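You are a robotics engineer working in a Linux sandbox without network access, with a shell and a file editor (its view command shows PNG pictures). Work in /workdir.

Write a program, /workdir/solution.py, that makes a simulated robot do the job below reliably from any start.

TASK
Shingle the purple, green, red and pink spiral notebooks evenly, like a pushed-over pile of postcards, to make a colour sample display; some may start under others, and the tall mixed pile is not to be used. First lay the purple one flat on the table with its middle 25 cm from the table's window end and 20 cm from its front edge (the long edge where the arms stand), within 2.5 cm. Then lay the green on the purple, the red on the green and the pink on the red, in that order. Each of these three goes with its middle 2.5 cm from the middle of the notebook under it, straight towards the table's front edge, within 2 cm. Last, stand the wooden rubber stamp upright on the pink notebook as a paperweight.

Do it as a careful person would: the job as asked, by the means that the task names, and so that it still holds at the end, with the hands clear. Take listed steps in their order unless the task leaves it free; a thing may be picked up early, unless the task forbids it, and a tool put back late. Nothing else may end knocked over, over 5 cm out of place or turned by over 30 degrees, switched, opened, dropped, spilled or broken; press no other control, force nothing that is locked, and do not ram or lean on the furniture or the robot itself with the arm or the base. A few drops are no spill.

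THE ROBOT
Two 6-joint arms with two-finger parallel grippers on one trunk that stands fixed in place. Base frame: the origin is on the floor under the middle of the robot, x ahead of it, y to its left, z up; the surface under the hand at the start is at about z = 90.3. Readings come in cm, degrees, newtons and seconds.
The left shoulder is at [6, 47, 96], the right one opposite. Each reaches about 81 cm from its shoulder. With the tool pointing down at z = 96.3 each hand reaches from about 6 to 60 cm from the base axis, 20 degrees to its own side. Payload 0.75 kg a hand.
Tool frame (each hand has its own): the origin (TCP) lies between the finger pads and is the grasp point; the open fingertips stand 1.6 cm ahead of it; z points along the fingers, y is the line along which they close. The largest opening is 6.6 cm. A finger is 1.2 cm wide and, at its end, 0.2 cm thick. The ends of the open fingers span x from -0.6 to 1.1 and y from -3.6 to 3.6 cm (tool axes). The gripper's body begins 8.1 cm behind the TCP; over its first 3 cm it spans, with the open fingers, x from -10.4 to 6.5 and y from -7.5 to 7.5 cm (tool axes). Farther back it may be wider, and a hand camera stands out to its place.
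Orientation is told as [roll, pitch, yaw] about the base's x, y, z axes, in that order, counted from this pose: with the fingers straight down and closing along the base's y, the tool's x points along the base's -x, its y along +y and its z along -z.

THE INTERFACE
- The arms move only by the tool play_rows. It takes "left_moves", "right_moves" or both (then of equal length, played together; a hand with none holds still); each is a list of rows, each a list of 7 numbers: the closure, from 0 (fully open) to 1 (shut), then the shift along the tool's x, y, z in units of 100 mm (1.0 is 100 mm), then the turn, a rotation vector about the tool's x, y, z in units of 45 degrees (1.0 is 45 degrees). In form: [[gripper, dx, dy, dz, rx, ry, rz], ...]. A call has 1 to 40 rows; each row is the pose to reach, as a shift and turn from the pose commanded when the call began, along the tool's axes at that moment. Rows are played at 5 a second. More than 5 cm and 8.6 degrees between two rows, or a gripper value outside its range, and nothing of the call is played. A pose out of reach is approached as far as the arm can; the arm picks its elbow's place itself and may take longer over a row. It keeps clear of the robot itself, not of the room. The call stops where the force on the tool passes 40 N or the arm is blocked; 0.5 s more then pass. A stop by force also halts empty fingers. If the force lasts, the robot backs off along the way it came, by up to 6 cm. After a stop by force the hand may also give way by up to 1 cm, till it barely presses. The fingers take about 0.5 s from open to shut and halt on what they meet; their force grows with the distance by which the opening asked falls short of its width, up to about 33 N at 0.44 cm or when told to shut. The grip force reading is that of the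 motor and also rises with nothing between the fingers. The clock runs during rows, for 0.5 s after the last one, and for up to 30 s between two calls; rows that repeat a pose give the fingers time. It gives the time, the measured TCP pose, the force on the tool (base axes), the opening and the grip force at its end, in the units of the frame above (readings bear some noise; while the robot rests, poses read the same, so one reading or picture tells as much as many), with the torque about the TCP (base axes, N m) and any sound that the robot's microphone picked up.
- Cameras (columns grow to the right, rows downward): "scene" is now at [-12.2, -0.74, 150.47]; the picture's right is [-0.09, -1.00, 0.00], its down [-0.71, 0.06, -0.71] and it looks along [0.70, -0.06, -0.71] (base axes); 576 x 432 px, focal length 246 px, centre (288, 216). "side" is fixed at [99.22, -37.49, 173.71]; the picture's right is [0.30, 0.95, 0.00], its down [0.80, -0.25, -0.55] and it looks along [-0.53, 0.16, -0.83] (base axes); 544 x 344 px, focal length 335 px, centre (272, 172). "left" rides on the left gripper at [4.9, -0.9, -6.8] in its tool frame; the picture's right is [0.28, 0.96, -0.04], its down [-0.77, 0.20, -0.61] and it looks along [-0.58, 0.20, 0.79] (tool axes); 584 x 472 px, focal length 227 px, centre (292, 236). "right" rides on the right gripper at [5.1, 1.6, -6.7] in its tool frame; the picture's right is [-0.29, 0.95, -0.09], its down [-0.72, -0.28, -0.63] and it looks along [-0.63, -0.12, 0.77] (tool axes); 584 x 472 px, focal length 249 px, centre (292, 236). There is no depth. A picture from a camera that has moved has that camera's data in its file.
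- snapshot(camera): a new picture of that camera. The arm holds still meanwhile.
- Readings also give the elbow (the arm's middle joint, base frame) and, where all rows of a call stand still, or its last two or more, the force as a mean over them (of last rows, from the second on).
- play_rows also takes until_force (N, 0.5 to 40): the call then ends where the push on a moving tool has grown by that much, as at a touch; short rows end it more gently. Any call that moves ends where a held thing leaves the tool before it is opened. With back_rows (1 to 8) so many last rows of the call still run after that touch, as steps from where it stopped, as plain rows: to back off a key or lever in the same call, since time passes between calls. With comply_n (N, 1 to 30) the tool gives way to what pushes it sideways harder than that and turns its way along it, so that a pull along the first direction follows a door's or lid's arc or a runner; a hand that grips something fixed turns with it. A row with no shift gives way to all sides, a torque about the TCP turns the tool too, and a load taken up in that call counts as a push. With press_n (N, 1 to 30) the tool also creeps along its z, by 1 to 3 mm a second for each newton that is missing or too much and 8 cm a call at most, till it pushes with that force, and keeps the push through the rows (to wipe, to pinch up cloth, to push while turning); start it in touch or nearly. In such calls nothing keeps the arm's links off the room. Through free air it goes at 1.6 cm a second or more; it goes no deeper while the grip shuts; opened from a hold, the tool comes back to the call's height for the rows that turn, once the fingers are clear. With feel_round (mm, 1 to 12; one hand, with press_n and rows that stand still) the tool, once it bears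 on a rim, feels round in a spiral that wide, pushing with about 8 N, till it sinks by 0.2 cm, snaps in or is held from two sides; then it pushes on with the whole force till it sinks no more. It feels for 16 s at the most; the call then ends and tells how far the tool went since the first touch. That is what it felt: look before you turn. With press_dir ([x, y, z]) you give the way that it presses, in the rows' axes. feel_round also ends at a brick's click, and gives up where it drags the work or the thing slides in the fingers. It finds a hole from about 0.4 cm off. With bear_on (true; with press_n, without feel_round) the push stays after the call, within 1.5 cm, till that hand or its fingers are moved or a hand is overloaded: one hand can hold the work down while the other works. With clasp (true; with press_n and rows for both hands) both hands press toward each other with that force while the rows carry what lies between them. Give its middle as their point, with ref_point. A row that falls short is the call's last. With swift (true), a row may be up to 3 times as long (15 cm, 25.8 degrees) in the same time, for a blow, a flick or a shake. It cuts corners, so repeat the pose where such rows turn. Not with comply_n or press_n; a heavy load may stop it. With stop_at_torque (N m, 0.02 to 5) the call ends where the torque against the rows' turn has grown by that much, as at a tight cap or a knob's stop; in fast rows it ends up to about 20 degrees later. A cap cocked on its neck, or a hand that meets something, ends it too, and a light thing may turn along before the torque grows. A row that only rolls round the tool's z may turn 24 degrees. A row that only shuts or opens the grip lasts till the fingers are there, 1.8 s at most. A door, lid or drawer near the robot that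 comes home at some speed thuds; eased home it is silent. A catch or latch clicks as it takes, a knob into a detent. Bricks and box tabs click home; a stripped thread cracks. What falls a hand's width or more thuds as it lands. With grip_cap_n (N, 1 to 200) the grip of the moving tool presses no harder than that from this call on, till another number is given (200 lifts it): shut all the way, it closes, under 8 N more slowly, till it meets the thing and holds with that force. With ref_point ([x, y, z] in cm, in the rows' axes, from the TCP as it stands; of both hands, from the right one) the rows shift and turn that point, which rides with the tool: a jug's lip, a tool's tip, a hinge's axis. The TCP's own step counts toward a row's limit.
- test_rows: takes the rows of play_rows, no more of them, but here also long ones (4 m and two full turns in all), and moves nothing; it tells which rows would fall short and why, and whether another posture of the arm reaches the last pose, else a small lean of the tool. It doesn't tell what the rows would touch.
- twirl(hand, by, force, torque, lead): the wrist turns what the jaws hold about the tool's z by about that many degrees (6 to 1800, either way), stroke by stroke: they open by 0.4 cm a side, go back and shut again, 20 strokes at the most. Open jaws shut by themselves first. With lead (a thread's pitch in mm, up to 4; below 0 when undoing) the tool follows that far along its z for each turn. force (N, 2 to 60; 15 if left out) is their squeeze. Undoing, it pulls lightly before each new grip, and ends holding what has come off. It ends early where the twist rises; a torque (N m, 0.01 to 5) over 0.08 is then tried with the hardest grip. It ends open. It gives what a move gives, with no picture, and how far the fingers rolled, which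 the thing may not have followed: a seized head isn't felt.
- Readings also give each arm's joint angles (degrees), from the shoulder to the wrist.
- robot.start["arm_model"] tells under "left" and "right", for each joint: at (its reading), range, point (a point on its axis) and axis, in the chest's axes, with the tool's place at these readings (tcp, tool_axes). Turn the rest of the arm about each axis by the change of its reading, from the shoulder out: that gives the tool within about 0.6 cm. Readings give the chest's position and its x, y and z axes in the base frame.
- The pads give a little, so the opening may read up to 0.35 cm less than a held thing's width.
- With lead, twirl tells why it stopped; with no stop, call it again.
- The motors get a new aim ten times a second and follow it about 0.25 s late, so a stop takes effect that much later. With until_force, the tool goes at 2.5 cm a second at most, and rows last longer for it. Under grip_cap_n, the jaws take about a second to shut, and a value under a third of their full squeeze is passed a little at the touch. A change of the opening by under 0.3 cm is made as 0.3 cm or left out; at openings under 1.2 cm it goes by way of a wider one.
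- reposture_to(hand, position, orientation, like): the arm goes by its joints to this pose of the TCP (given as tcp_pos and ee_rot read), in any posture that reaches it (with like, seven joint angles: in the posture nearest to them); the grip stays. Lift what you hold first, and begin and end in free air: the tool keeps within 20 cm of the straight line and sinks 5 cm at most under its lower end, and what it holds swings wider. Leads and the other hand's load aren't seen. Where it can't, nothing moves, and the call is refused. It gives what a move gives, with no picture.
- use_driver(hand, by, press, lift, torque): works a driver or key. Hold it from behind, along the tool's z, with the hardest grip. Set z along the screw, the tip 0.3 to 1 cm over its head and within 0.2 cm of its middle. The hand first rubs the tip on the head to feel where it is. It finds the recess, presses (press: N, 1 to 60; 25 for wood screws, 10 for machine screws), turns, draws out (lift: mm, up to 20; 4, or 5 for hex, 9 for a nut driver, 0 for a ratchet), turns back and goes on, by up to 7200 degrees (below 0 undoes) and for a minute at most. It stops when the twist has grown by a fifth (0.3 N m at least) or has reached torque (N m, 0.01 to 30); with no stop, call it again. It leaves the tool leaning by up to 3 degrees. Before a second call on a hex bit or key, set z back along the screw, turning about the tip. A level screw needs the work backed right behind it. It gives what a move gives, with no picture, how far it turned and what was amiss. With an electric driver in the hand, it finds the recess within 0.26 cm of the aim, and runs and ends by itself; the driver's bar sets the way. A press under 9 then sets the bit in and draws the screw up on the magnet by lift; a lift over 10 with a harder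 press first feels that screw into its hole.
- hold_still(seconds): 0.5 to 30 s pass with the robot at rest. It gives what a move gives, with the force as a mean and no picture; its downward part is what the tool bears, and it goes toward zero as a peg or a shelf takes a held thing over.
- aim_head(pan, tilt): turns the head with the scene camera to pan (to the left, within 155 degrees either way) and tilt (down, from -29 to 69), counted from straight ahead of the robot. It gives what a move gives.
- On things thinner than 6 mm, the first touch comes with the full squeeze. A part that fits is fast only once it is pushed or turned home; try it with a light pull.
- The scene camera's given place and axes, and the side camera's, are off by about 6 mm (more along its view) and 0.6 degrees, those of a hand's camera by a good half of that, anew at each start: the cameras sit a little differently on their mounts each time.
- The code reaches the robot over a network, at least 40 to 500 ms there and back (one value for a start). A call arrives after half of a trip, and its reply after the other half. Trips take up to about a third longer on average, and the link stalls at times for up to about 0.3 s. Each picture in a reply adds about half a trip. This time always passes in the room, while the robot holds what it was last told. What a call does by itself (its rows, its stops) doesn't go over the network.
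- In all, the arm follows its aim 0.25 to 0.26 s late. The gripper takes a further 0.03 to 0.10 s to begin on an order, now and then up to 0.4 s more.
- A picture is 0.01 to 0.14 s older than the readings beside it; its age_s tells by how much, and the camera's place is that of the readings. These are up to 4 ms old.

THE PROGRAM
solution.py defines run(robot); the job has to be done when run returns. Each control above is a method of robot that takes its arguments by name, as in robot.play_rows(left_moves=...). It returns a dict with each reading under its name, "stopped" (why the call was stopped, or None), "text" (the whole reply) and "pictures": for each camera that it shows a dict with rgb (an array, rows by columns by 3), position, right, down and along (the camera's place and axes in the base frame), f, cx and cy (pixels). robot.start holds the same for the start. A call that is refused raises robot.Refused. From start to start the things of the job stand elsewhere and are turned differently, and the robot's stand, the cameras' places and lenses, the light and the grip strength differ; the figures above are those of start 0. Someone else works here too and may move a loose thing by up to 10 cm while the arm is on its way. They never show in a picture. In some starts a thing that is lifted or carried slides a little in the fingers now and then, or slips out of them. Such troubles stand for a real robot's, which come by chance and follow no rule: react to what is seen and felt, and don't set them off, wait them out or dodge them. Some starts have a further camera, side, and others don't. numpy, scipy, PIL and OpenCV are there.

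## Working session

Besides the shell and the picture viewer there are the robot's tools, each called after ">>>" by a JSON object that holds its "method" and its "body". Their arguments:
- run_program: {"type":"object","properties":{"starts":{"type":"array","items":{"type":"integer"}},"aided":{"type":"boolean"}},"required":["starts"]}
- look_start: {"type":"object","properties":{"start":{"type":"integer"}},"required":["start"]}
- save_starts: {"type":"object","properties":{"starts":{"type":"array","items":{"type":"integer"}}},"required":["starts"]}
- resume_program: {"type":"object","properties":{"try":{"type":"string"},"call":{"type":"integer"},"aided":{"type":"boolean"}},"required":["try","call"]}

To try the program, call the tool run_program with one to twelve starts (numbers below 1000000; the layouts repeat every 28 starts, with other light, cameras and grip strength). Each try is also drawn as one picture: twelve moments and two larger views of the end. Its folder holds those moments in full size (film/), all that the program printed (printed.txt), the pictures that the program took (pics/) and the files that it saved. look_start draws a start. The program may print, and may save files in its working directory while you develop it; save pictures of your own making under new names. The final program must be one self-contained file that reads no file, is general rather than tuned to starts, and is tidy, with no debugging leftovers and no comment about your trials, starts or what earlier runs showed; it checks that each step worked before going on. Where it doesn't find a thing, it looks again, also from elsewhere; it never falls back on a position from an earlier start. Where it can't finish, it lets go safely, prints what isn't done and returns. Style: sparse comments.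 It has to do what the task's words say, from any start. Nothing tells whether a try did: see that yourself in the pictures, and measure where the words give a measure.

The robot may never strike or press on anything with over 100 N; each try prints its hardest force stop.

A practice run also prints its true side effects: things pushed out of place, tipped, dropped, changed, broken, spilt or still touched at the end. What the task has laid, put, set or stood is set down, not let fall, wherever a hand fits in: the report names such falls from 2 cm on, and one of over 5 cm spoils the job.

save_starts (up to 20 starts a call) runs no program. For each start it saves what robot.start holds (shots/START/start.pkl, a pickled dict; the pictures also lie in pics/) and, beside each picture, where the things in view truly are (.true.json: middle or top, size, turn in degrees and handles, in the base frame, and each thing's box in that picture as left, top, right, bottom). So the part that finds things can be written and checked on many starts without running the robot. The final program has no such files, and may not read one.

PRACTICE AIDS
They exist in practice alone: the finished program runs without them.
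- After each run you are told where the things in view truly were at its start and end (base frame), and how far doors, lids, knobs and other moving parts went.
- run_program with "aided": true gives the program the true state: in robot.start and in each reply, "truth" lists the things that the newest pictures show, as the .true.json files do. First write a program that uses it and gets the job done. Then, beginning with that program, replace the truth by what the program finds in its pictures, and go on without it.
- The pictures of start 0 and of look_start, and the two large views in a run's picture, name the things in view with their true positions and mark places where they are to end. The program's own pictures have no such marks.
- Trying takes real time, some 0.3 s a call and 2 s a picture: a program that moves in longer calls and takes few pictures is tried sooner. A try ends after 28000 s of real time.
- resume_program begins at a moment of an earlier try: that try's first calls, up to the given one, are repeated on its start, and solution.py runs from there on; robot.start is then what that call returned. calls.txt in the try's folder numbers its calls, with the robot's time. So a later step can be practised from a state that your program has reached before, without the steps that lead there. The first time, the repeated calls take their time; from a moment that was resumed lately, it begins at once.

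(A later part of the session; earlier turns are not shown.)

View /tmp/a.png

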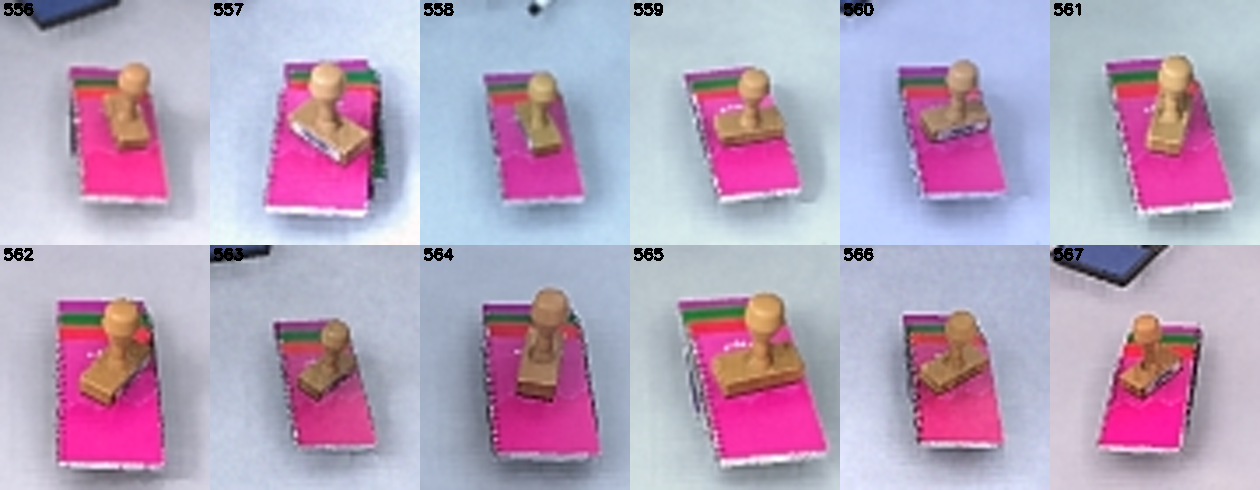

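View /workdir/runs/066_start560/film.png

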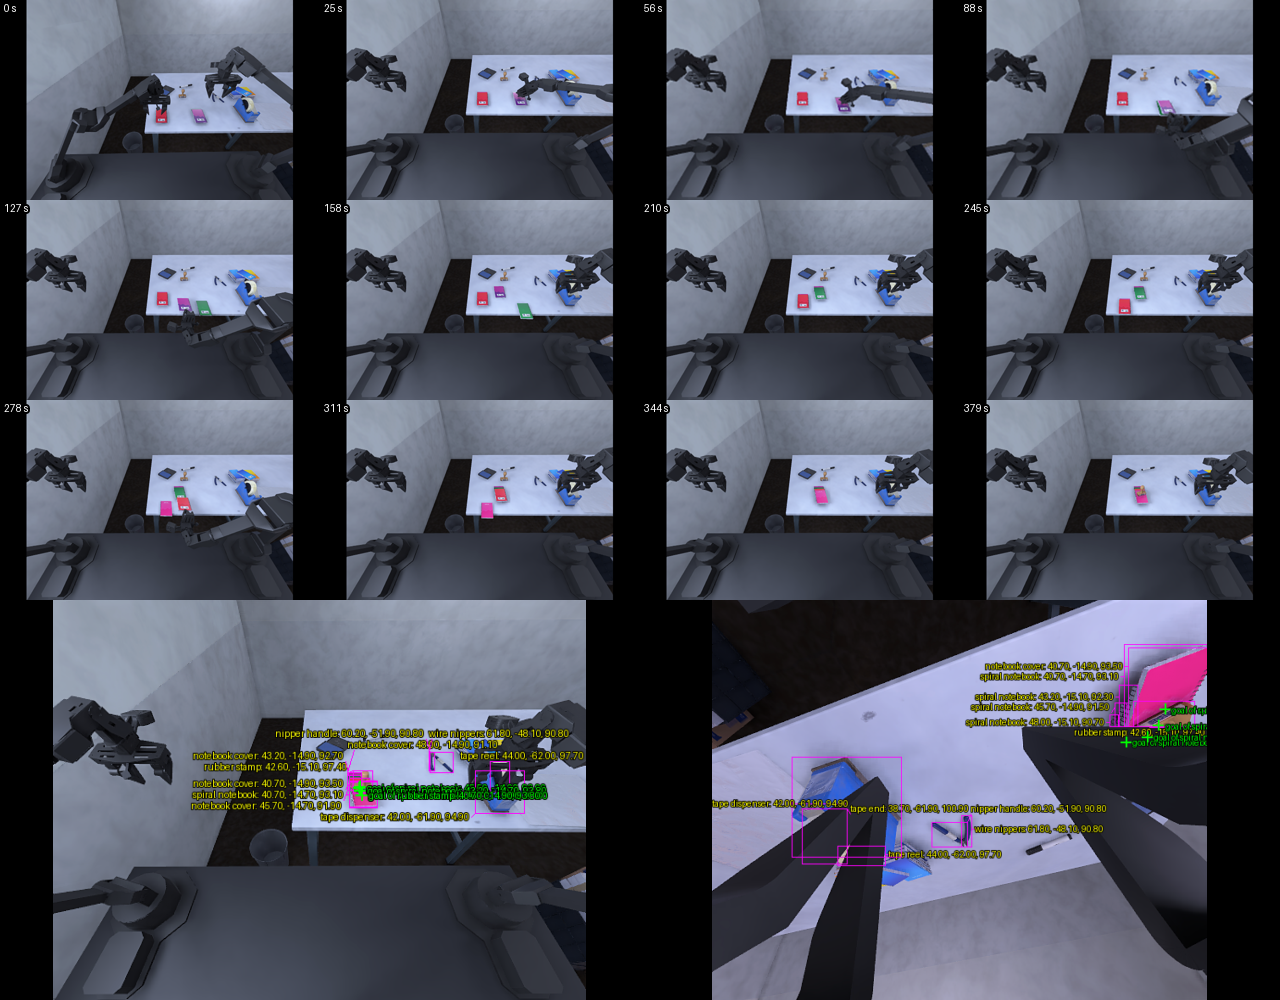

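>>> {"method": "run_program", "body": {"starts": [568,569,570,571,572,573,574,575,576,577,578,579]}}

```text
start 568: the program ran to its end; ended at 404 s after 254 calls; force stops 0; side effects: none; picture: runs/067_start568/film.png
truly, at the start (base frame, cm): spiral notebook middle [35.2, -28.0, 91.8], turned -91.0 degrees; packing table window end top [51.5, -15.3, 90.7], turned -91.0 degrees; spiral notebook middle [36.7, -28.1, 91.0], turned -91.0 degrees; spiral notebook middle [35.9, -1.0, 91.8], turned -91.0 degrees; spiral notebook middle [37.4, -0.7, 91.0], turned -91.0 degrees; rubber stamp middle [57.5, -16.7, 94.6], turned -81.0 degrees; notebook cover middle [35.9, -0.9, 92.2], turned to -0.0 degrees (shut 0.0, open 185.0); notebook cover middle [37.4, -0.9, 91.4], turned to -0.0 degrees (shut 0.0, open 185.0); notebook cover middle [35.2, -27.9, 92.2], turned to -0.0 degrees (shut 0.0, open 185.0); notebook cover middle [36.7, -27.9, 91.4], turned to -0.0 degrees (shut 0.0, open 185.0); tape end middle [33.7, -61.2, 101.3], its own corners [[29.3, -59.9, 99.6], [29.3, -62.3, 99.6], [37.9, -62.6, 103.2], [38.0, -60.2, 103.2]], 100% lying open; tape reel middle [39.1, -61.4, 98.0], turned to 0.1 degrees (shut 0.0, open 360.0); marker pen middle [65.0, -26.9, 91.6], turned -82.0 degrees; tape dispenser middle [37.1, -61.4, 95.3], turned -92.0 degrees; ink pad middle [67.3, -10.1, 91.5], turned -128.0 degrees; wire nippers middle [64.0, -53.2, 91.2], turned -110.0 degrees
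truly, at the end (base frame, cm): spiral notebook middle [43.0, -14.6, 91.0], turned -91.0 degrees; packing table window end top [51.5, -15.3, 90.7], turned -91.0 degrees; spiral notebook middle [41.1, -14.4, 91.8], turned -90.0 degrees; spiral notebook middle [38.9, -14.3, 92.6], turned -92.0 degrees; spiral notebook middle [36.8, -13.9, 93.4], turned -90.0 degrees; rubber stamp middle [37.9, -14.8, 97.8], turned -66.0 degrees; tape end middle [33.7, -61.2, 101.3], its own corners [[29.3, -59.9, 99.6], [29.3, -62.3, 99.6], [37.9, -62.6, 103.2], [38.0, -60.2, 103.2]], 100% lying open; tape reel middle [39.1, -61.4, 98.0], turned to 0.1 degrees (shut 0.0, open 360.0); tape dispenser middle [37.1, -61.4, 95.3], turned -92.0 degrees; notebook cover middle [36.8, -14.1, 93.8], turned to -0.0 degrees (shut 0.0, open 185.0); notebook cover middle [38.9, -14.2, 93.0], turned to -0.0 degrees (shut 0.0, open 185.0); notebook cover middle [41.1, -14.2, 92.2], turned to -0.0 degrees (shut 0.0, open 185.0); notebook cover middle [43.0, -14.4, 91.4], turned to -0.0 degrees (shut 0.0, open 185.0); nipper handle middle [61.3, -56.4, 91.2], turned to -0.0 degrees (shut 0.0, open 16.0); wire nippers middle [64.0, -53.2, 91.2], turned -110.0 degrees; notebook cover middle [60.0, -64.8, 95.4], turned to -0.0 degrees (shut 0.0, open 185.0)
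truly, parts that move: notebook cover turns from 0 (shut) to 185 (open) degrees: -0 at the start, -0 to -0 on the way, -0 at the end; notebook cover turns from 0 (shut) to 185 (open) degrees: -0 at the start, -0 to -0 on the way, -0 at the end; notebook cover turns from 0 (shut) to 185 (open) degrees: -0 at the start, -0 to -0 on the way, -0 at the end; notebook cover turns from 0 (shut) to 185 (open) degrees: -0 at the start, -0 to -0 on the way, -0 at the end; tape reel turns from 0 (shut) to 360 (open) degrees: 0.1 at the start, 0.1 to 0.1 on the way, 0.1 at the end; nipper handle turns from 0 (shut) to 16 (open) degrees: -0 at the start, -0 to -0 on the way, -0 at the end; notebook cover turns from 0 (shut) to 185 (open) degrees: -0 at the start, -0 to -0 on the way, -0 at the end; notebook cover turns from 0 (shut) to 185 (open) degrees: -0 at the start, -0 to -0 on the way, -0 at the end
Done.

start 569: the program ran to its end; ended at 341 s after 268 calls; force stops 0; side effects: none; picture: runs/067_start569/film.png
truly, at the start (base frame, cm): spiral notebook middle [35.2, -26.1, 90.2], turned -91.0 degrees; packing table window end top [51.4, -13.2, 89.0], turned -91.0 degrees; spiral notebook middle [36.7, -26.1, 89.4], turned -91.0 degrees; spiral notebook middle [35.8, 0.9, 90.2], turned -91.0 degrees; spiral notebook middle [37.3, 1.3, 89.4], turned -91.0 degrees; rubber stamp middle [54.2, -12.8, 92.9], turned -141.0 degrees; notebook cover middle [35.8, 1.1, 90.6], turned to -0.0 degrees (shut 0.0, open 185.0); notebook cover middle [35.2, -25.9, 90.6], turned to -0.0 degrees (shut 0.0, open 185.0); notebook cover middle [37.3, 1.1, 89.8], turned to -0.0 degrees (shut 0.0, open 185.0); notebook cover middle [36.7, -25.9, 89.8], turned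 to -0.0 degrees (shut 0.0, open 185.0); wire nippers middle [55.5, -45.9, 89.5], turned -78.0 degrees; tape reel middle [39.1, -59.4, 96.4], turned to 0.1 degrees (shut 0.0, open 360.0); tape dispenser middle [37.1, -59.4, 93.6], turned -92.0 degrees; nipper handle middle [55.0, -50.0, 89.5], turned to -0.0 degrees (shut 0.0, open 16.0); marker pen middle [71.8, -18.9, 89.9], turned -26.0 degrees; ink pad middle [68.6, -2.9, 89.8], turned -124.0 degrees
truly, at the end (base frame, cm): spiral notebook middle [43.2, -12.8, 89.4], turned -88.0 degrees; packing table window end top [51.4, -13.2, 89.0], turned -91.0 degrees; spiral notebook middle [41.0, -12.6, 90.2], turned -88.0 degrees; spiral notebook middle [38.5, -12.9, 91.0], turned -88.0 degrees; spiral notebook middle [35.9, -12.7, 91.7], turned -88.0 degrees; rubber stamp middle [38.4, -13.0, 96.1], turned -130.0 degrees; tape end middle [33.7, -59.3, 99.6], its own corners [[29.4, -58.0, 97.9], [29.3, -60.4, 97.9], [38.0, -60.6, 101.6], [38.1, -58.2, 101.6]], 100% lying open; tape reel middle [39.1, -59.4, 96.4], turned to 0.1 degrees (shut 0.0, open 360.0); tape dispenser middle [37.1, -59.4, 93.6], turned -92.0 degrees; wire nippers middle [55.5, -45.9, 89.5], turned -78.0 degrees; nipper handle middle [55.0, -50.0, 89.5], turned to -0.0 degrees (shut 0.0, open 16.0); notebook cover middle [35.9, -12.9, 92.1], turned to -0.0 degrees (shut 0.0, open 185.0); notebook cover middle [38.4, -12.7, 91.4], turned to -0.0 degrees (shut 0.0, open 185.0); notebook cover middle [41.0, -12.5, 90.6], turned to -0.0 degrees (shut 0.0, open 185.0); notebook cover middle [43.2, -12.7, 89.8], turned to -0.0 degrees (shut 0.0, open 185.0); notebook cover middle [60.1, -62.8, 93.7], turned to -0.0 degrees (shut 0.0, open 185.0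)
truly, parts that move: notebook cover turns from 0 (shut) to 185 (open) degrees: -0 at the start, -0 to -0 on the way, -0 at the end; notebook cover turns from 0 (shut) to 185 (open) degrees: -0 at the start, -0 to -0 on the way, -0 at the end; notebook cover turns from 0 (shut) to 185 (open) degrees: -0 at the start, -0 to -0 on the way, -0 at the end; notebook cover turns from 0 (shut) to 185 (open) degrees: -0 at the start, -0 to -0 on the way, -0 at the end; tape reel turns from 0 (shut) to 360 (open) degrees: 0.1 at the start, 0.1 to 0.1 on the way, 0.1 at the end; nipper handle turns from 0 (shut) to 16 (open) degrees: -0 at the start, -0 to -0 on the way, -0 at the end; notebook cover turns from 0 (shut) to 185 (open) degrees: -0 at the start, -0 to -0 on the way, -0 at the end; notebook cover turns from 0 (shut) to 185 (open) degrees: -0 at the start, -0 to -0 on the way, -0 at the end
Done.

start 570: the program ran to its end; ended at 316 s after 242 calls; force stops 0; side effects: none; picture: runs/067_start570/film.png
truly, at the start (base frame, cm): spiral notebook middle [36.9, -23.9, 91.0], turned -87.0 degrees; packing table window end top [52.1, -9.8, 89.9], turned -87.0 degrees; spiral notebook middle [38.4, -23.9, 90.2], turned -87.0 degrees; spiral notebook middle [35.4, 3.0, 91.0], turned -87.0 degrees; spiral notebook middle [36.8, 3.5, 90.2], turned -87.0 degrees; rubber stamp middle [60.4, -14.5, 93.7], turned 169.0 degrees; notebook cover middle [35.3, 3.2, 91.4], turned to -0.0 degrees (shut 0.0, open 185.0); notebook cover middle [36.8, 3.3, 90.6], turned to -0.0 degrees (shut 0.0, open 185.0); notebook cover middle [36.9, -23.8, 91.4], turned to -0.0 degrees (shut 0.0, open 185.0); notebook cover middle [38.4, -23.7, 90.6], turned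 to -0.0 degrees (shut 0.0, open 185.0); tape reel middle [43.6, -56.9, 97.2], turned to 0.1 degrees (shut 0.0, open 360.0); tape dispenser middle [41.6, -57.0, 94.4], turned -87.0 degrees; ink pad middle [65.0, -1.1, 90.7], turned -139.0 degrees; wire nippers middle [66.2, -48.8, 90.3], turned -82.0 degrees
truly, at the end (base frame, cm): spiral notebook middle [43.7, -10.4, 90.2], turned -83.0 degrees; packing table window end top [52.1, -9.8, 89.9], turned -87.0 degrees; spiral notebook middle [41.7, -10.5, 91.0], turned -85.0 degrees; spiral notebook middle [39.4, -10.9, 91.8], turned -83.0 degrees; spiral notebook middle [37.2, -10.7, 92.6], turned -84.0 degrees; rubber stamp middle [38.5, -10.7, 96.9], turned -173.0 degrees; tape end middle [38.2, -57.2, 100.4], its own corners [[33.8, -56.2, 98.7], [33.9, -58.6, 98.7], [42.6, -58.1, 102.4], [42.4, -55.7, 102.4]], 100% lying open; tape reel middle [43.6, -56.9, 97.2], turned to 0.1 degrees (shut 0.0, open 360.0); tape dispenser middle [41.6, -57.0, 94.4], turned -87.0 degrees; notebook cover middle [37.2, -10.9, 93.0], turned to -0.0 degrees (shut 0.0, open 185.0); notebook cover middle [39.4, -10.7, 92.2], turned to -0.0 degrees (shut 0.0, open 185.0); notebook cover middle [41.7, -10.3, 91.4], turned to -0.0 degrees (shut 0.0, open 185.0); notebook cover middle [43.7, -10.2, 90.6], turned to -0.0 degrees (shut 0.0, open 185.0); wire nippers middle [66.2, -48.8, 90.3], turned -82.0 degrees
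truly, parts that move: notebook cover turns from 0 (shut) to 185 (open) degrees: -0 at the start, -0 to -0 on the way, -0 at the end; notebook cover turns from 0 (shut) to 185 (open) degrees: -0 at the start, -0 to -0 on the way, -0 at the end; notebook cover turns from 0 (shut) to 185 (open) degrees: -0 at the start, -0 to -0 on the way, -0 at the end; notebook cover turns from 0 (shut) to 185 (open) degrees: -0 at the start, -0 to -0 on the way, -0 at the end; tape reel turns from 0 (shut) to 360 (open) degrees: 0.1 at the start, 0.1 to 0.1 on the way, 0.1 at the end; notebook cover turns from 0 (shut) to 185 (open) degrees: -0 at the start, -0 to -0 on the way, -0 at the end; nipper handle turns from 0 (shut) to 16 (open) degrees: -0 at the start, -0 to -0 on the way, -0 at the end; notebook cover turns from 0 (shut) to 185 (open) degrees: -0 at the start, -0 to -0 on the way, -0 at the end
Done.

start 571: the program ran to its end; ended at 381 s after 292 calls; force stops 0; side effects: none; picture: runs/067_start571/film.png
truly, at the start (base frame, cm): spiral notebook middle [39.4, -23.6, 90.3], turned -90.0 degrees; packing table window end top [55.4, -10.3, 89.2], turned -90.0 degrees; spiral notebook middle [40.9, -23.6, 89.5], turned -90.0 degrees; spiral notebook middle [39.3, 3.4, 90.3], turned -90.0 degrees; spiral notebook middle [40.8, 3.8, 89.5], turned -90.0 degrees; rubber stamp middle [59.4, -23.3, 93.1], turned -170.0 degrees; notebook cover middle [39.4, -23.4, 90.7], turned to -0.0 degrees (shut 0.0, open 185.0); notebook cover middle [40.9, -23.4, 89.9], turned to -0.0 degrees (shut 0.0, open 185.0); notebook cover middle [39.3, 3.6, 90.7], turned to -0.0 degrees (shut 0.0, open 185.0); notebook cover middle [40.8, 3.6, 89.9], turned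 to -0.0 degrees (shut 0.0, open 185.0); tape reel middle [44.2, -56.8, 96.5], turned to 0.1 degrees (shut 0.0, open 360.0); tape dispenser middle [42.2, -56.8, 93.8], turned -90.0 degrees; ink pad middle [69.5, 1.6, 90.0], turned -127.0 degrees; nipper handle middle [67.5, -47.9, 89.7], turned to -0.0 degrees (shut 0.0, open 16.0)
truly, at the end (base frame, cm): spiral notebook middle [48.0, -11.0, 89.5], turned -86.0 degrees; packing table window end top [55.4, -10.3, 89.2], turned -90.0 degrees; spiral notebook middle [45.5, -11.5, 90.3], turned -87.0 degrees; spiral notebook middle [42.9, -11.7, 91.1], turned -87.0 degrees; spiral notebook middle [40.5, -11.4, 91.9], turned -86.0 degrees; rubber stamp middle [42.9, -11.8, 96.3], turned -150.0 degrees; tape end middle [38.8, -56.8, 99.7], its own corners [[34.5, -55.6, 98.0], [34.5, -58.0, 98.0], [43.1, -58.0, 101.7], [43.1, -55.6, 101.7]], 100% lying open; tape reel middle [44.2, -56.8, 96.5], turned to 0.1 degrees (shut 0.0, open 360.0); tape dispenser middle [42.2, -56.8, 93.8], turned -90.0 degrees; notebook cover middle [40.5, -11.5, 92.3], turned to -0.0 degrees (shut 0.0, open 185.0); notebook cover middle [42.9, -11.5, 91.5], turned to -0.0 degrees (shut 0.0, open 185.0); notebook cover middle [45.5, -11.3, 90.7], turned to -0.0 degrees (shut 0.0, open 185.0); notebook cover middle [48.0, -10.9, 89.9], turned to -0.0 degrees (shut 0.0, open 185.0); notebook cover middle [65.2, -59.6, 93.9], turned to -0.0 degrees (shut 0.0, open 185.0); spiral notebook middle [65.2, -59.5, 93.5], turned -83.0 degrees; notebook cover middle [65.1, -60.1, 93.1], turned to -0.0 degrees (shut 0.0, open 185.0)
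truly, parts that move: notebook cover turns from 0 (shut) to 185 (open) degrees: -0 at the start, -0 to -0 on the way, -0 at the end; notebook cover turns from 0 (shut) to 185 (open) degrees: -0 at the start, -0 to -0 on the way, -0 at the end; notebook cover turns from 0 (shut) to 185 (open) degrees: -0 at the start, -0 to -0 on the way, -0 at the end; notebook cover turns from 0 (shut) to 185 (open) degrees: -0 at the start, -0 to -0 on the way, -0 at the end; tape reel turns from 0 (shut) to 360 (open) degrees: 0.1 at the start, 0.1 to 0.1 on the way, 0.1 at the end; nipper handle turns from 0 (shut) to 16 (open) degrees: -0 at the start, -0 to -0 on the way, -0 at the end; notebook cover turns from 0 (shut) to 185 (open) degrees: -0 at the start, -0 to -0 on the way, -0 at the end; notebook cover turns from 0 (shut) to 185 (open) degrees: -0 at the start, -0 to -0 on the way, -0 at the end
Setback: the right arm stopped: stopped in row 2 (right hand): the held thing left the tool; the commanded pose is now the measured one
Done.

start 572: the program ran to its end; ended at 383 s after 284 calls; force stops 0; side effects: none; picture: runs/067_start572/film.png
truly, at the start (base frame, cm): spiral notebook middle [41.1, -20.6, 91.2], turned -85.0 degrees; packing table window end top [55.9, -6.1, 90.1], turned -85.0 degrees; spiral notebook middle [42.6, -20.5, 90.4], turned -85.0 degrees; spiral notebook middle [38.8, 6.3, 91.2], turned -85.0 degrees; spiral notebook middle [40.2, 6.7, 90.4], turned -85.0 degrees; rubber stamp middle [61.4, -25.7, 94.0], turned -145.0 degrees; notebook cover middle [38.7, 6.4, 91.6], turned to -0.0 degrees (shut 0.0, open 185.0); notebook cover middle [40.2, 6.6, 90.8], turned to -0.0 degrees (shut 0.0, open 185.0);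 notebook cover middle [41.1, -20.5, 91.6], turned to -0.0 degrees (shut 0.0, open 185.0); notebook cover middle [42.6, -20.3, 90.8], turned to -0.0 degrees (shut 0.0, open 185.0); tape end middle [43.3, -53.8, 100.7], its own corners [[38.8, -53.0, 99.0], [39.0, -55.4, 99.0], [47.7, -54.7, 102.6], [47.5, -52.3, 102.6]], 100% lying open; tape reel middle [48.6, -53.4, 97.4], turned to 0.1 degrees (shut 0.0, open 360.0); tape dispenser middle [46.6, -53.6, 94.7], turned -85.0 degrees
truly, at the end (base frame, cm): spiral notebook middle [47.8, -6.9, 90.4], turned -83.0 degrees; packing table window end top [55.9, -6.1, 90.1], turned -85.0 degrees; spiral notebook middle [45.8, -7.1, 91.2], turned -83.0 degrees; spiral notebook middle [43.3, -7.3, 92.0], turned -83.0 degrees; spiral notebook middle [40.8, -7.3, 92.8], turned -84.0 degrees; rubber stamp middle [42.6, -7.4, 97.2], turned -120.0 degrees; tape end middle [43.3, -53.8, 100.7], its own corners [[38.8, -53.0, 99.0], [39.0, -55.4, 99.0], [47.7, -54.7, 102.6], [47.5, -52.3, 102.6]], 100% lying open; tape reel middle [48.6, -53.4, 97.4], turned to 0.1 degrees (shut 0.0, open 360.0); tape dispenser middle [46.6, -53.6, 94.7], turned -85.0 degrees; nipper handle middle [61.3, -46.1, 90.6], turned to -0.0 degrees (shut 0.0, open 16.0); notebook cover middle [40.8, -7.5, 93.2], turned to -0.0 degrees (shut 0.0, open 185.0); wire nippers middle [63.3, -42.4, 90.6], turned -99.0 degrees; notebook cover middle [43.3, -7.2, 92.4], turned to -0.0 degrees (shut 0.0, open 185.0); notebook cover middle [45.8, -6.9, 91.6], turned to -0.0 degrees (shut 0.0, open 185.0); notebook cover middle [47.8, -6.7, 90.8], turned to -0.0 degrees (shut 0.0, open 185.0)
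truly, parts that move: notebook cover turns from 0 (shut) to 185 (open) degrees: -0 at the start, -0 to -0 on the way, -0 at the end; notebook cover turns from 0 (shut) to 185 (open) degrees: -0 at the start, -0 to -0 on the way, -0 at the end; notebook cover turns from 0 (shut) to 185 (open) degrees: -0 at the start, -0 to -0 on the way, -0 at the end; notebook cover turns from 0 (shut) to 185 (open) degrees: -0 at the start, -0 to -0 on the way, -0 at the end; tape reel turns from 0 (shut) to 360 (open) degrees: 0.1 at the start, 0.1 to 0.1 on the way, 0.1 at the end; nipper handle turns from 0 (shut) to 16 (open) degrees: -0 at the start, -0 to -0 on the way, -0 at the end; notebook cover turns from 0 (shut) to 185 (open) degrees: -0 at the start, -0 to -0 on the way, -0 at the end; notebook cover turns from 0 (shut) to 185 (open) degrees: -0 at the start, -0 to -0 on the way, -0 at the end
Done.

start 573: the program ran to its end; ended at 365 s after 246 calls; force stops 0; side effects: none; picture: runs/067_start573/film.png
truly, at the start (base frame, cm): spiral notebook middle [36.4, -23.8, 90.4], turned -94.0 degrees; packing table window end top [53.3, -11.8, 89.3], turned -94.0 degrees; spiral notebook middle [37.9, -23.9, 89.6], turned -94.0 degrees; spiral notebook middle [38.3, 3.1, 90.4], turned -94.0 degrees; spiral notebook middle [39.8, 3.4, 89.6], turned -94.0 degrees; rubber stamp middle [61.6, -30.1, 93.2], turned 45.0 degrees; notebook cover middle [38.3, 3.3, 90.8], turned to -0.0 degrees (shut 0.0, open 185.0); notebook cover middle [39.8, 3.2, 90.0], turned to -0.0 degrees (shut 0.0, open 185.0); notebook cover middle [36.4, -23.6, 90.8], turned to -0.0 degrees (shut 0.0, open 185.0); notebook cover middle [37.9, -23.8, 90.0], turned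 to -0.0 degrees (shut 0.0, open 185.0); tape end middle [33.4, -56.9, 99.8], its own corners [[29.1, -55.4, 98.1], [28.9, -57.8, 98.1], [37.6, -58.5, 101.8], [37.8, -56.1, 101.8]], 100% lying open; tape reel middle [38.8, -57.3, 96.6], turned to 0.1 degrees (shut 0.0, open 360.0); tape dispenser middle [36.8, -57.2, 93.9], turned -94.0 degrees; nipper handle middle [56.4, -46.4, 89.8], turned to -0.0 degrees (shut 0.0, open 16.0); wire nippers middle [59.5, -43.7, 89.8], turned -120.0 degrees
truly, at the end (base frame, cm): spiral notebook middle [45.4, -11.6, 89.6], turned -93.0 degrees; packing table window end top [53.3, -11.8, 89.3], turned -94.0 degrees; spiral notebook middle [43.3, -11.7, 90.4], turned -92.0 degrees; spiral notebook middle [40.4, -11.7, 91.2], turned -92.0 degrees; spiral notebook middle [37.9, -11.3, 92.0], turned -93.0 degrees; rubber stamp middle [40.2, -11.9, 96.4], turned 73.0 degrees; tape end middle [33.4, -56.9, 99.8], its own corners [[29.1, -55.4, 98.1], [28.9, -57.8, 98.1], [37.6, -58.5, 101.8], [37.8, -56.1, 101.8]], 100% lying open; tape reel middle [38.8, -57.3, 96.6], turned to 0.1 degrees (shut 0.0, open 360.0); tape dispenser middle [36.8, -57.2, 93.9], turned -94.0 degrees; nipper handle middle [56.4, -46.4, 89.8], turned to -0.0 degrees (shut 0.0, open 16.0); wire nippers middle [59.5, -43.7, 89.8], turned -120.0 degrees; notebook cover middle [37.9, -11.5, 92.4], turned to -0.0 degrees (shut 0.0, open 185.0); notebook cover middle [40.4, -11.5, 91.6], turned to -0.0 degrees (shut 0.0, open 185.0); notebook cover middle [43.3, -11.6, 90.8], turned to -0.0 degrees (shut 0.0, open 185.0); notebook cover middle [59.5, -61.7, 94.0], turned to -0.0 degrees (shut 0.0, open 185.0); spiral notebook middle [59.5, -61.5, 93.6], turned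 -88.0 degrees
truly, parts that move: notebook cover turns from 0 (shut) to 185 (open) degrees: -0 at the start, -0 to -0 on the way, -0 at the end; notebook cover turns from 0 (shut) to 185 (open) degrees: -0 at the start, -0 to -0 on the way, -0 at the end; notebook cover turns from 0 (shut) to 185 (open) degrees: -0 at the start, -0 to -0 on the way, -0 at the end; notebook cover turns from 0 (shut) to 185 (open) degrees: -0 at the start, -0 to -0 on the way, -0 at the end; tape reel turns from 0 (shut) to 360 (open) degrees: 0.1 at the start, 0.1 to 0.1 on the way, 0.1 at the end; nipper handle turns from 0 (shut) to 16 (open) degrees: -0 at the start, -0 to -0 on the way, -0 at the end; notebook cover turns from 0 (shut) to 185 (open) degrees: -0 at the start, -0 to -0 on the way, -0 at the end; notebook cover turns from 0 (shut) to 185 (open) degrees: -0 at the start, -0 to -0 on the way, -0 at the end
Done.

start 574: the program ran to its end; ended at 324 s after 250 calls; force stops 0; side effects: none; picture: runs/067_start574/film.png
truly, at the start (base frame, cm): spiral notebook middle [39.5, -20.9, 90.8], turned -89.0 degrees; packing table window end top [55.2, -7.5, 89.7], turned -89.0 degrees; spiral notebook middle [41.0, -20.9, 90.0], turned -89.0 degrees; spiral notebook middle [38.9, 6.1, 90.8], turned -89.0 degrees; spiral notebook middle [40.4, 6.4, 90.0], turned -89.0 degrees; rubber stamp middle [58.8, -13.4, 93.6], turned 33.0 degrees; notebook cover middle [38.9, 6.2, 91.2], turned to -0.0 degrees (shut 0.0, open 185.0); notebook cover middle [40.4, 6.3, 90.4], turned to -0.0 degrees (shut 0.0, open 185.0); notebook cover middle [39.4, -20.8, 91.2], turned to -0.0 degrees (shut 0.0, open 185.0); notebook cover middle [40.9, -20.7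, 90.4], turned to -0.0 degrees (shut 0.0, open 185.0); tape end middle [39.4, -54.2, 100.2], its own corners [[35.0, -53.1, 98.5], [35.1, -55.5, 98.5], [43.7, -55.3, 102.2], [43.7, -52.9, 102.2]], 100% lying open; tape reel middle [44.8, -54.1, 97.0], turned to 0.1 degrees (shut 0.0, open 360.0); tape dispenser middle [42.8, -54.2, 94.3], turned -89.0 degrees
truly, at the end (base frame, cm): spiral notebook middle [47.1, -7.6, 90.0], turned -86.0 degrees; packing table window end top [55.2, -7.5, 89.7], turned -89.0 degrees; spiral notebook middle [45.3, -7.7, 90.8], turned -89.0 degrees; spiral notebook middle [42.7, -7.8, 91.6], turned -87.0 degrees; spiral notebook middle [40.2, -7.7, 92.4], turned -87.0 degrees; rubber stamp middle [41.6, -8.1, 96.7], turned 47.0 degrees; tape end middle [39.4, -54.2, 100.2], its own corners [[35.0, -53.1, 98.5], [35.1, -55.5, 98.5], [43.7, -55.3, 102.2], [43.7, -52.9, 102.2]], 100% lying open; tape reel middle [44.8, -54.1, 97.0], turned to 0.1 degrees (shut 0.0, open 360.0); tape dispenser middle [42.8, -54.2, 94.3], turned -89.0 degrees; nipper handle middle [58.5, -48.9, 90.2], turned to -0.0 degrees (shut 0.0, open 16.0); wire nippers middle [60.5, -45.3, 90.2], turned -100.0 degrees; notebook cover middle [40.2, -7.9, 92.8], turned to -0.0 degrees (shut 0.0, open 185.0); notebook cover middle [42.7, -7.7, 92.0], turned to -0.0 degrees (shut 0.0, open 185.0); notebook cover middle [45.2, -7.5, 91.2], turned to -0.0 degrees (shut 0.0, open 185.0); notebook cover middle [47.1, -7.4, 90.4], turned to -0.0 degrees (shut 0.0, open 185.0)
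truly, parts that move: notebook cover turns from 0 (shut) to 185 (open) degrees: -0 at the start, -0 to -0 on the way, -0 at the end; notebook cover turns from 0 (shut) to 185 (open) degrees: -0 at the start, -0 to -0 on the way, -0 at the end; notebook cover turns from 0 (shut) to 185 (open) degrees: -0 at the start, -0 to -0 on the way, -0 at the end; notebook cover turns from 0 (shut) to 185 (open) degrees: -0 at the start, -0 to -0 on the way, -0 at the end; tape reel turns from 0 (shut) to 360 (open) degrees: 0.1 at the start, 0.1 to 0.1 on the way, 0.1 at the end; nipper handle turns from 0 (shut) to 16 (open) degrees: -0 at the start, -0 to -0 on the way, -0 at the end; notebook cover turns from 0 (shut) to 185 (open) degrees: -0 at the start, -0 to -0 on the way, -0 at the end; notebook cover turns from 0 (shut) to 185 (open) degrees: -0 at the start, -0 to -0 on the way, -0 at the end
Done.

start 575: the program ran to its end; ended at 352 s after 255 calls; force stops 0; side effects: none; picture: runs/067_start575/film.png
truly, at the start (base frame, cm): spiral notebook middle [37.2, -17.6, 90.9], turned -86.0 degrees; packing table window end top [52.1, -3.3, 89.7], turned -86.0 degrees; spiral notebook middle [38.7, -17.5, 90.1], turned -86.0 degrees; spiral notebook middle [35.1, 9.3, 90.9], turned -86.0 degrees; spiral notebook middle [36.6, 9.7, 90.1], turned -86.0 degrees; rubber stamp middle [64.9, -15.7, 93.6], turned 79.0 degrees; notebook cover middle [35.1, 9.4, 91.3], turned to -0.0 degrees (shut 0.0, open 185.0); notebook cover middle [36.6, 9.6, 90.5], turned to -0.0 degrees (shut 0.0, open 185.0); notebook cover middle [37.2, -17.5, 91.3], turned to -0.0 degrees (shut 0.0, open 185.0); notebook cover middle [38.7, -17.4, 90.5], turned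 to -0.0 degrees (shut 0.0, open 185.0); tape end middle [39.1, -50.8, 100.3], its own corners [[34.6, -50.0, 98.6], [34.8, -52.4, 98.6], [43.5, -51.7, 102.3], [43.3, -49.3, 102.3]], 100% lying open; tape reel middle [44.4, -50.5, 97.1], turned to 0.1 degrees (shut 0.0, open 360.0); tape dispenser middle [42.4, -50.6, 94.3], turned -86.0 degrees; ink pad middle [66.4, 3.5, 90.5], turned -111.0 degrees
truly, at the end (base frame, cm): spiral notebook middle [44.3, -4.3, 90.1], turned -84.0 degrees; packing table window end top [52.1, -3.3, 89.7], turned -86.0 degrees; spiral notebook middle [42.4, -4.7, 90.9], turned -83.0 degrees; spiral notebook middle [39.5, -4.7, 91.7], turned -85.0 degrees; spiral notebook middle [37.0, -4.4, 92.5], turned -85.0 degrees; rubber stamp middle [39.1, -4.9, 96.8], turned 102.0 degrees; tape end middle [39.1, -50.8, 100.3], its own corners [[34.6, -50.0, 98.6], [34.8, -52.4, 98.6], [43.5, -51.7, 102.3], [43.3, -49.3, 102.3]], 100% lying open; tape reel middle [44.4, -50.5, 97.1], turned to 0.1 degrees (shut 0.0, open 360.0); tape dispenser middle [42.4, -50.6, 94.3], turned -86.0 degrees; notebook cover middle [37.1, -4.5, 92.9], turned to -0.0 degrees (shut 0.0, open 185.0); notebook cover middle [39.5, -4.6, 92.1], turned to -0.0 degrees (shut 0.0, open 185.0); notebook cover middle [65.6, -51.7, 94.5], turned to -0.0 degrees (shut 0.0, open 185.0); wrapping film sheet middle [43.1, -74.5, 89.8], its own corners [[29.7, -58.2, 89.8], [30.8, -91.6, 89.8], [56.4, -90.8, 89.8], [55.3, -57.4, 89.8]], 100% lying open; spiral notebook middle [65.6, -51.5, 94.1], turned -79.0 degrees; wrapping film sheet middle [43.2, -74.6, 89.8], its own corners [[29.7, -58.4, 89.8], [31.1, -91.8, 89.8], [56.6, -90.8, 89.8], [55.3, -57.4, 89.8]], 100% lying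 open; notebook cover middle [65.5, -52.2, 93.7], turned to -0.0 degrees (shut 0.0, open 185.0)
truly, parts that move: notebook cover turns from 0 (shut) to 185 (open) degrees: -0 at the start, -0 to -0 on the way, -0 at the end; notebook cover turns from 0 (shut) to 185 (open) degrees: -0 at the start, -0 to -0 on the way, -0 at the end; notebook cover turns from 0 (shut) to 185 (open) degrees: -0 at the start, -0 to -0 on the way, -0 at the end; notebook cover turns from 0 (shut) to 185 (open) degrees: -0 at the start, -0 to -0 on the way, -0 at the end; tape reel turns from 0 (shut) to 360 (open) degrees: 0.1 at the start, 0.1 to 0.1 on the way, 0.1 at the end; notebook cover turns from 0 (shut) to 185 (open) degrees: -0 at the start, -0 to -0 on the way, -0 at the end; nipper handle turns from 0 (shut) to 16 (open) degrees: -0 at the start, -0 to -0 on the way, -0 at the end; notebook cover turns from 0 (shut) to 185 (open) degrees: -0 at the start, -0 to -0 on the way, -0 at the end
Done.

start 576: the program ran to its end; ended at 484 s after 268 calls; force stops 0; side effects: none; picture: runs/067_start576/film.png
truly, at the start (base frame, cm): spiral notebook middle [38.5, -24.5, 91.3], turned -87.0 degrees; packing table window end top [53.7, -10.5, 90.2], turned -87.0 degrees; spiral notebook middle [40.0, -24.4, 90.5], turned -87.0 degrees; spiral notebook middle [37.0, 2.5, 91.3], turned -87.0 degrees; spiral notebook middle [38.5, 2.9, 90.5], turned -87.0 degrees; rubber stamp middle [59.4, -17.9, 94.1], turned -161.0 degrees; notebook cover middle [37.0, 2.7, 91.7], turned to -0.0 degrees (shut 0.0, open 185.0); notebook cover middle [38.5, 2.7, 90.9], turned to -0.0 degrees (shut 0.0, open 185.0); notebook cover middle [38.5, -24.3, 91.7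], turned to -0.0 degrees (shut 0.0, open 185.0); notebook cover middle [40.0, -24.2, 90.9], turned to -0.0 degrees (shut 0.0, open 185.0); tape reel middle [44.9, -57.5, 97.6], turned to 0.1 degrees (shut 0.0, open 360.0); tape dispenser middle [42.9, -57.5, 94.8], turned -87.0 degrees
truly, at the end (base frame, cm): spiral notebook middle [45.9, -11.5, 90.5], turned -85.0 degrees; packing table window end top [53.7, -10.5, 90.2], turned -87.0 degrees; spiral notebook middle [44.1, -12.0, 91.3], turned -86.0 degrees; spiral notebook middle [41.7, -12.0, 92.1], turned -87.0 degrees; spiral notebook middle [39.5, -11.7, 92.9], turned -85.0 degrees; rubber stamp middle [40.8, -12.1, 97.3], turned -145.0 degrees; tape reel middle [44.9, -57.5, 97.6], turned to 0.1 degrees (shut 0.0, open 360.0); tape dispenser middle [42.9, -57.5, 94.8], turned -87.0 degrees; notebook cover middle [39.5, -11.8, 93.3], turned to -0.0 degrees (shut 0.0, open 185.0); notebook cover middle [41.7, -11.8, 92.5], turned to -0.0 degrees (shut 0.0, open 185.0); notebook cover middle [44.1, -11.8, 91.7], turned to -0.0 degrees (shut 0.0, open 185.0); notebook cover middle [45.9, -11.3, 90.9], turned to -0.0 degrees (shut 0.0, open 185.0); wire nippers middle [66.8, -44.7, 90.7], turned -36.0 degrees
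truly, parts that move: notebook cover turns from 0 (shut) to 185 (open) degrees: -0 at the start, -0 to -0 on the way, -0 at the end; notebook cover turns from 0 (shut) to 185 (open) degrees: -0 at the start, -0 to -0 on the way, -0 at the end; notebook cover turns from 0 (shut) to 185 (open) degrees: -0 at the start, -0 to -0 on the way, -0 at the end; notebook cover turns from 0 (shut) to 185 (open) degrees: -0 at the start, -0 to -0 on the way, -0 at the end; tape reel turns from 0 (shut) to 360 (open) degrees: 0.1 at the start, 0.1 to 0.1 on the way, 0.1 at the end; notebook cover turns from 0 (shut) to 185 (open) degrees: -0 at the start, -0 to -0 on the way, -0 at the end; nipper handle turns from 0 (shut) to 16 (open) degrees: -0 at the start, -0 to -0 on the way, -0 at the end; notebook cover turns from 0 (shut) to 185 (open) degrees: -0 at the start, -0 to -0 on the way, -0 at the end
Done.

start 577: the program ran to its end; ended at 368 s after 248 calls; force stops 0; side effects: none; picture: runs/067_start577/film.png
truly, at the start (base frame, cm): spiral notebook middle [40.7, -19.0, 90.3], turned -87.0 degrees; packing table window end top [56.1, -5.1, 89.2], turned -87.0 degrees; spiral notebook middle [42.2, -18.9, 89.5], turned -87.0 degrees; spiral notebook middle [39.5, 8.0, 90.3], turned -87.0 degrees; spiral notebook middle [40.9, 8.4, 89.5], turned -87.0 degrees; rubber stamp middle [57.6, -21.9, 93.0], turned 65.0 degrees; notebook cover middle [40.7, -18.8, 90.7], turned to -0.0 degrees (shut 0.0, open 185.0); notebook cover middle [42.2, -18.7, 89.9], turned to -0.0 degrees (shut 0.0, open 185.0); notebook cover middle [39.4, 8.2, 90.7], turned to -0.0 degrees (shut 0.0, open 185.0); notebook cover middle [40.9, 8.2, 89.9], turned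 to -0.0 degrees (shut 0.0, open 185.0); tape reel middle [46.9, -52.0, 96.5], turned to 0.1 degrees (shut 0.0, open 360.0); tape dispenser middle [44.9, -52.1, 93.7], turned -88.0 degrees; nipper handle middle [65.4, -40.2, 89.7], turned to -0.0 degrees (shut 0.0, open 16.0); wire nippers middle [69.5, -39.3, 89.6], turned -149.0 degrees; ink pad middle [69.0, 6.3, 90.0], turned -117.0 degrees; marker pen middle [74.7, -19.0, 90.1], turned -68.0 degrees
truly, at the end (base frame, cm): spiral notebook middle [48.2, -5.4, 89.5], turned -85.0 degrees; packing table window end top [56.1, -5.1, 89.2], turned -87.0 degrees; spiral notebook middle [45.9, -5.7, 90.3], turned -87.0 degrees; spiral notebook middle [43.2, -5.5, 91.1], turned -89.0 degrees; spiral notebook middle [41.0, -5.1, 91.9], turned -88.0 degrees; rubber stamp middle [43.2, -5.6, 96.2], turned 87.0 degrees; tape end middle [41.6, -52.2, 99.7], its own corners [[37.1, -51.2, 98.0], [37.2, -53.6, 98.0], [45.9, -53.2, 101.7], [45.8, -50.9, 101.7]], 100% lying open; tape reel middle [46.9, -52.0, 96.5], turned to 0.1 degrees (shut 0.0, open 360.0); tape dispenser middle [44.9, -52.1, 93.7], turned -88.0 degrees; notebook cover middle [41.0, -5.3, 92.3], turned to -0.0 degrees (shut 0.0, open 185.0); nipper handle middle [65.4, -40.2, 89.7], turned to -0.0 degrees (shut 0.0, open 16.0); notebook cover middle [43.2, -5.4, 91.5], turned to -0.0 degrees (shut 0.0, open 185.0); notebook cover middle [45.9, -5.5, 90.7], turned to -0.0 degrees (shut 0.0, open 185.0); wrapping film sheet middle [44.8, -76.0, 89.2], its own corners [[32.0, -59.3, 89.2], [32.0, -92.7, 89.2], [57.6, -92.7, 89.2], [57.6, -59.3, 89.2]], 100% lying open
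truly, parts that move: notebook cover turns from 0 (shut) to 185 (open) degrees: -0 at the start, -0 to -0 on the way, -0 at the end; notebook cover turns from 0 (shut) to 185 (open) degrees: -0 at the start, -0 to -0 on the way, -0 at the end; notebook cover turns from 0 (shut) to 185 (open) degrees: -0 at the start, -0 to -0 on the way, -0 at the end; notebook cover turns from 0 (shut) to 185 (open) degrees: -0 at the start, -0 to -0 on the way, -0 at the end; tape reel turns from 0 (shut) to 360 (open) degrees: 0.1 at the start, 0.1 to 0.1 on the way, 0.1 at the end; nipper handle turns from 0 (shut) to 16 (open) degrees: -0 at the start, -0 to -0 on the way, -0 at the end; notebook cover turns from 0 (shut) to 185 (open) degrees: -0 at the start, -0 to -0 on the way, -0 at the end; notebook cover turns from 0 (shut) to 185 (open) degrees: -0 at the start, -0 to -0 on the way, -0 at the end
Done.

start 578: the program ran to its end; ended at 410 s after 270 calls; force stops 0; side effects: none; picture: runs/067_start578/film.png
truly, at the start (base frame, cm): spiral notebook middle [32.2, -17.4, 90.3], turned -84.0 degrees; packing table window end top [46.8, -2.7, 89.1], turned -84.0 degrees; spiral notebook middle [33.7, -17.2, 89.5], turned -84.0 degrees; spiral notebook middle [29.6, 9.5, 90.3], turned -84.0 degrees; spiral notebook middle [31.0, 10.0, 89.5], turned -84.0 degrees; rubber stamp middle [48.1, 3.3, 93.0], turned -80.0 degrees; notebook cover middle [29.5, 9.7, 90.7], turned to -0.0 degrees (shut 0.0, open 185.0); notebook cover middle [32.2, -17.2, 90.7], turned to -0.0 degrees (shut 0.0, open 185.0); notebook cover middle [31.0, 9.8, 89.9], turned to -0.0 degrees (shut 0.0, open 185.0); notebook cover middle [33.7, -17.1, 89.9], turned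 to -0.0 degrees (shut 0.0, open 185.0); wire nippers middle [56.7, -36.1, 89.6], turned -53.0 degrees; tape reel middle [40.1, -50.0, 96.5], turned to 0.1 degrees (shut 0.0, open 360.0); tape dispenser middle [38.1, -50.2, 93.7], turned -85.0 degrees; nipper handle middle [58.0, -40.0, 89.6], turned to -0.0 degrees (shut 0.0, open 16.0); marker pen middle [62.9, -10.1, 90.0], turned -26.0 degrees; ink pad middle [59.6, 8.4, 89.9], turned -81.0 degrees
truly, at the end (base frame, cm): spiral notebook middle [39.3, -3.5, 89.5], turned -81.0 degrees; packing table window end top [46.8, -2.7, 89.1], turned -84.0 degrees; spiral notebook middle [37.4, -4.2, 90.3], turned -82.0 degrees; spiral notebook middle [35.2, -4.3, 91.1], turned -85.0 degrees; spiral notebook middle [33.2, -4.1, 91.9], turned -86.0 degrees; rubber stamp middle [34.5, -3.6, 96.2], turned -94.0 degrees; tape end middle [34.8, -50.5, 99.7], its own corners [[30.3, -49.8, 98.0], [30.5, -52.1, 98.0], [39.2, -51.3, 101.7], [39.0, -49.0, 101.7]], 100% lying open; tape reel middle [40.1, -50.0, 96.5], turned to 0.1 degrees (shut 0.0, open 360.0); tape dispenser middle [38.1, -50.2, 93.7], turned -85.0 degrees; wire nippers middle [56.7, -36.1, 89.6], turned -53.0 degrees; nipper handle middle [58.0, -40.0, 89.6], turned to -0.0 degrees (shut 0.0, open 16.0); notebook cover middle [61.3, -50.9, 93.9], turned to -0.0 degrees (shut 0.0, open 185.0); spiral notebook middle [61.3, -50.7, 93.5], turned -78.0 degrees; notebook cover middle [61.2, -51.3, 93.1], turned to -0.0 degrees (shut 0.0, open 185.0); spiral notebook middle [61.3, -51.5, 92.7], turned -78.0 degrees; notebook cover middle [61.2, -51.2, 92.3], turned to -0.0 degrees (shut 0.0, open 185.0)
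truly, parts that move: notebook cover turns from 0 (shut) to 185 (open) degrees: -0 at the start, -0 to -0 on the way, -0 at the end; notebook cover turns from 0 (shut) to 185 (open) degrees: -0 at the start, -0 to -0 on the way, -0 at the end; notebook cover turns from 0 (shut) to 185 (open) degrees: -0 at the start, -0 to -0 on the way, -0 at the end; notebook cover turns from 0 (shut) to 185 (open) degrees: -0 at the start, -0 to -0 on the way, -0 at the end; tape reel turns from 0 (shut) to 360 (open) degrees: 0.1 at the start, 0.1 to 0.1 on the way, 0.1 at the end; nipper handle turns from 0 (shut) to 16 (open) degrees: -0 at the start, -0 to -0 on the way, -0 at the end; notebook cover turns from 0 (shut) to 185 (open) degrees: -0 at the start, -0 to -0 on the way, -0 at the end; notebook cover turns from 0 (shut) to 185 (open) degrees: -0 at the start, -0 to -0 on the way, -0 at the end
Done.

start 579: the program ran to its end; ended at 418 s after 254 calls; force stops 0; side effects: none; picture: runs/067_start579/film.png
truly, at the start (base frame, cm): spiral notebook middle [36.6, -25.4, 90.8], turned -94.0 degrees; packing table window end top [53.6, -13.5, 89.7], turned -94.0 degrees; spiral notebook middle [38.1, -25.6, 90.0], turned -94.0 degrees; spiral notebook middle [38.7, 1.5, 90.8], turned -94.0 degrees; spiral notebook middle [40.3, 1.7, 90.0], turned -94.0 degrees; rubber stamp middle [66.2, -37.1, 93.6], turned 8.0 degrees; notebook cover middle [38.8, 1.7, 91.2], turned to -0.0 degrees (shut 0.0, open 185.0); notebook cover middle [40.3, 1.5, 90.4], turned to -0.0 degrees (shut 0.0, open 185.0); notebook cover middle [36.7, -25.3, 91.2], turned to -0.0 degrees (shut 0.0, open 185.0); notebook cover middle [38.1, -25.4, 90.4], turned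 to -0.0 degrees (shut 0.0, open 185.0); tape end middle [33.4, -58.5, 100.2], its own corners [[29.1, -57.0, 98.5], [28.9, -59.4, 98.5], [37.5, -60.1, 102.2], [37.7, -57.7, 102.2]], 100% lying open; tape reel middle [38.7, -59.0, 97.0], turned to 0.1 degrees (shut 0.0, open 360.0); tape dispenser middle [36.7, -58.8, 94.3], turned -95.0 degrees; nipper handle middle [54.6, -49.8, 90.2], turned to -0.0 degrees (shut 0.0, open 16.0); wire nippers middle [57.8, -47.2, 90.2], turned -122.0 degrees
truly, at the end (base frame, cm): spiral notebook middle [45.7, -13.3, 90.0], turned -92.0 degrees; packing table window end top [53.6, -13.5, 89.7], turned -94.0 degrees; spiral notebook middle [44.0, -13.5, 90.8], turned -92.0 degrees; spiral notebook middle [41.5, -13.3, 91.6], turned -93.0 degrees; spiral notebook middle [39.2, -12.8, 92.4], turned -92.0 degrees; rubber stamp middle [40.7, -12.9, 96.8], turned 42.0 degrees; tape end middle [33.4, -58.5, 100.2], its own corners [[29.1, -57.0, 98.5], [28.9, -59.4, 98.5], [37.5, -60.1, 102.2], [37.7, -57.7, 102.2]], 100% lying open; tape reel middle [38.7, -59.0, 97.0], turned to 0.1 degrees (shut 0.0, open 360.0); tape dispenser middle [36.7, -58.8, 94.3], turned -95.0 degrees; nipper handle middle [54.6, -49.8, 90.2], turned to -0.0 degrees (shut 0.0, open 16.0); wire nippers middle [57.8, -47.2, 90.2], turned -122.0 degrees; notebook cover middle [39.2, -13.0, 92.8], turned to -0.0 degrees (shut 0.0, open 185.0); notebook cover middle [41.5, -13.1, 92.0], turned to -0.0 degrees (shut 0.0, open 185.0); notebook cover middle [44.0, -13.3, 91.2], turned to -0.0 degrees (shut 0.0, open 185.0); notebook cover middle [59.4, -63.5, 94.4], turned to -0.0 degrees (shut 0.0, open 185.0); spiral notebook middle [59.4, -63.3, 94.0], turned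 -88.0 degrees
truly, parts that move: notebook cover turns from 0 (shut) to 185 (open) degrees: -0 at the start, -0 to -0 on the way, -0 at the end; notebook cover turns from 0 (shut) to 185 (open) degrees: -0 at the start, -0 to -0 on the way, -0 at the end; notebook cover turns from 0 (shut) to 185 (open) degrees: -0 at the start, -0 to -0 on the way, -0 at the end; notebook cover turns from 0 (shut) to 185 (open) degrees: -0 at the start, -0 to -0 on the way, -0 at the end; tape reel turns from 0 (shut) to 360 (open) degrees: 0.1 at the start, 0.1 to 0.1 on the way, 0.1 at the end; nipper handle turns from 0 (shut) to 16 (open) degrees: -0 at the start, -0 to -0 on the way, -0 at the end; notebook cover turns from 0 (shut) to 185 (open) degrees: -0 at the start, -0 to -0 on the way, -0 at the end; notebook cover turns from 0 (shut) to 185 (open) degrees: -0 at the start, -0 to -0 on the way, -0 at the end
Done.
```

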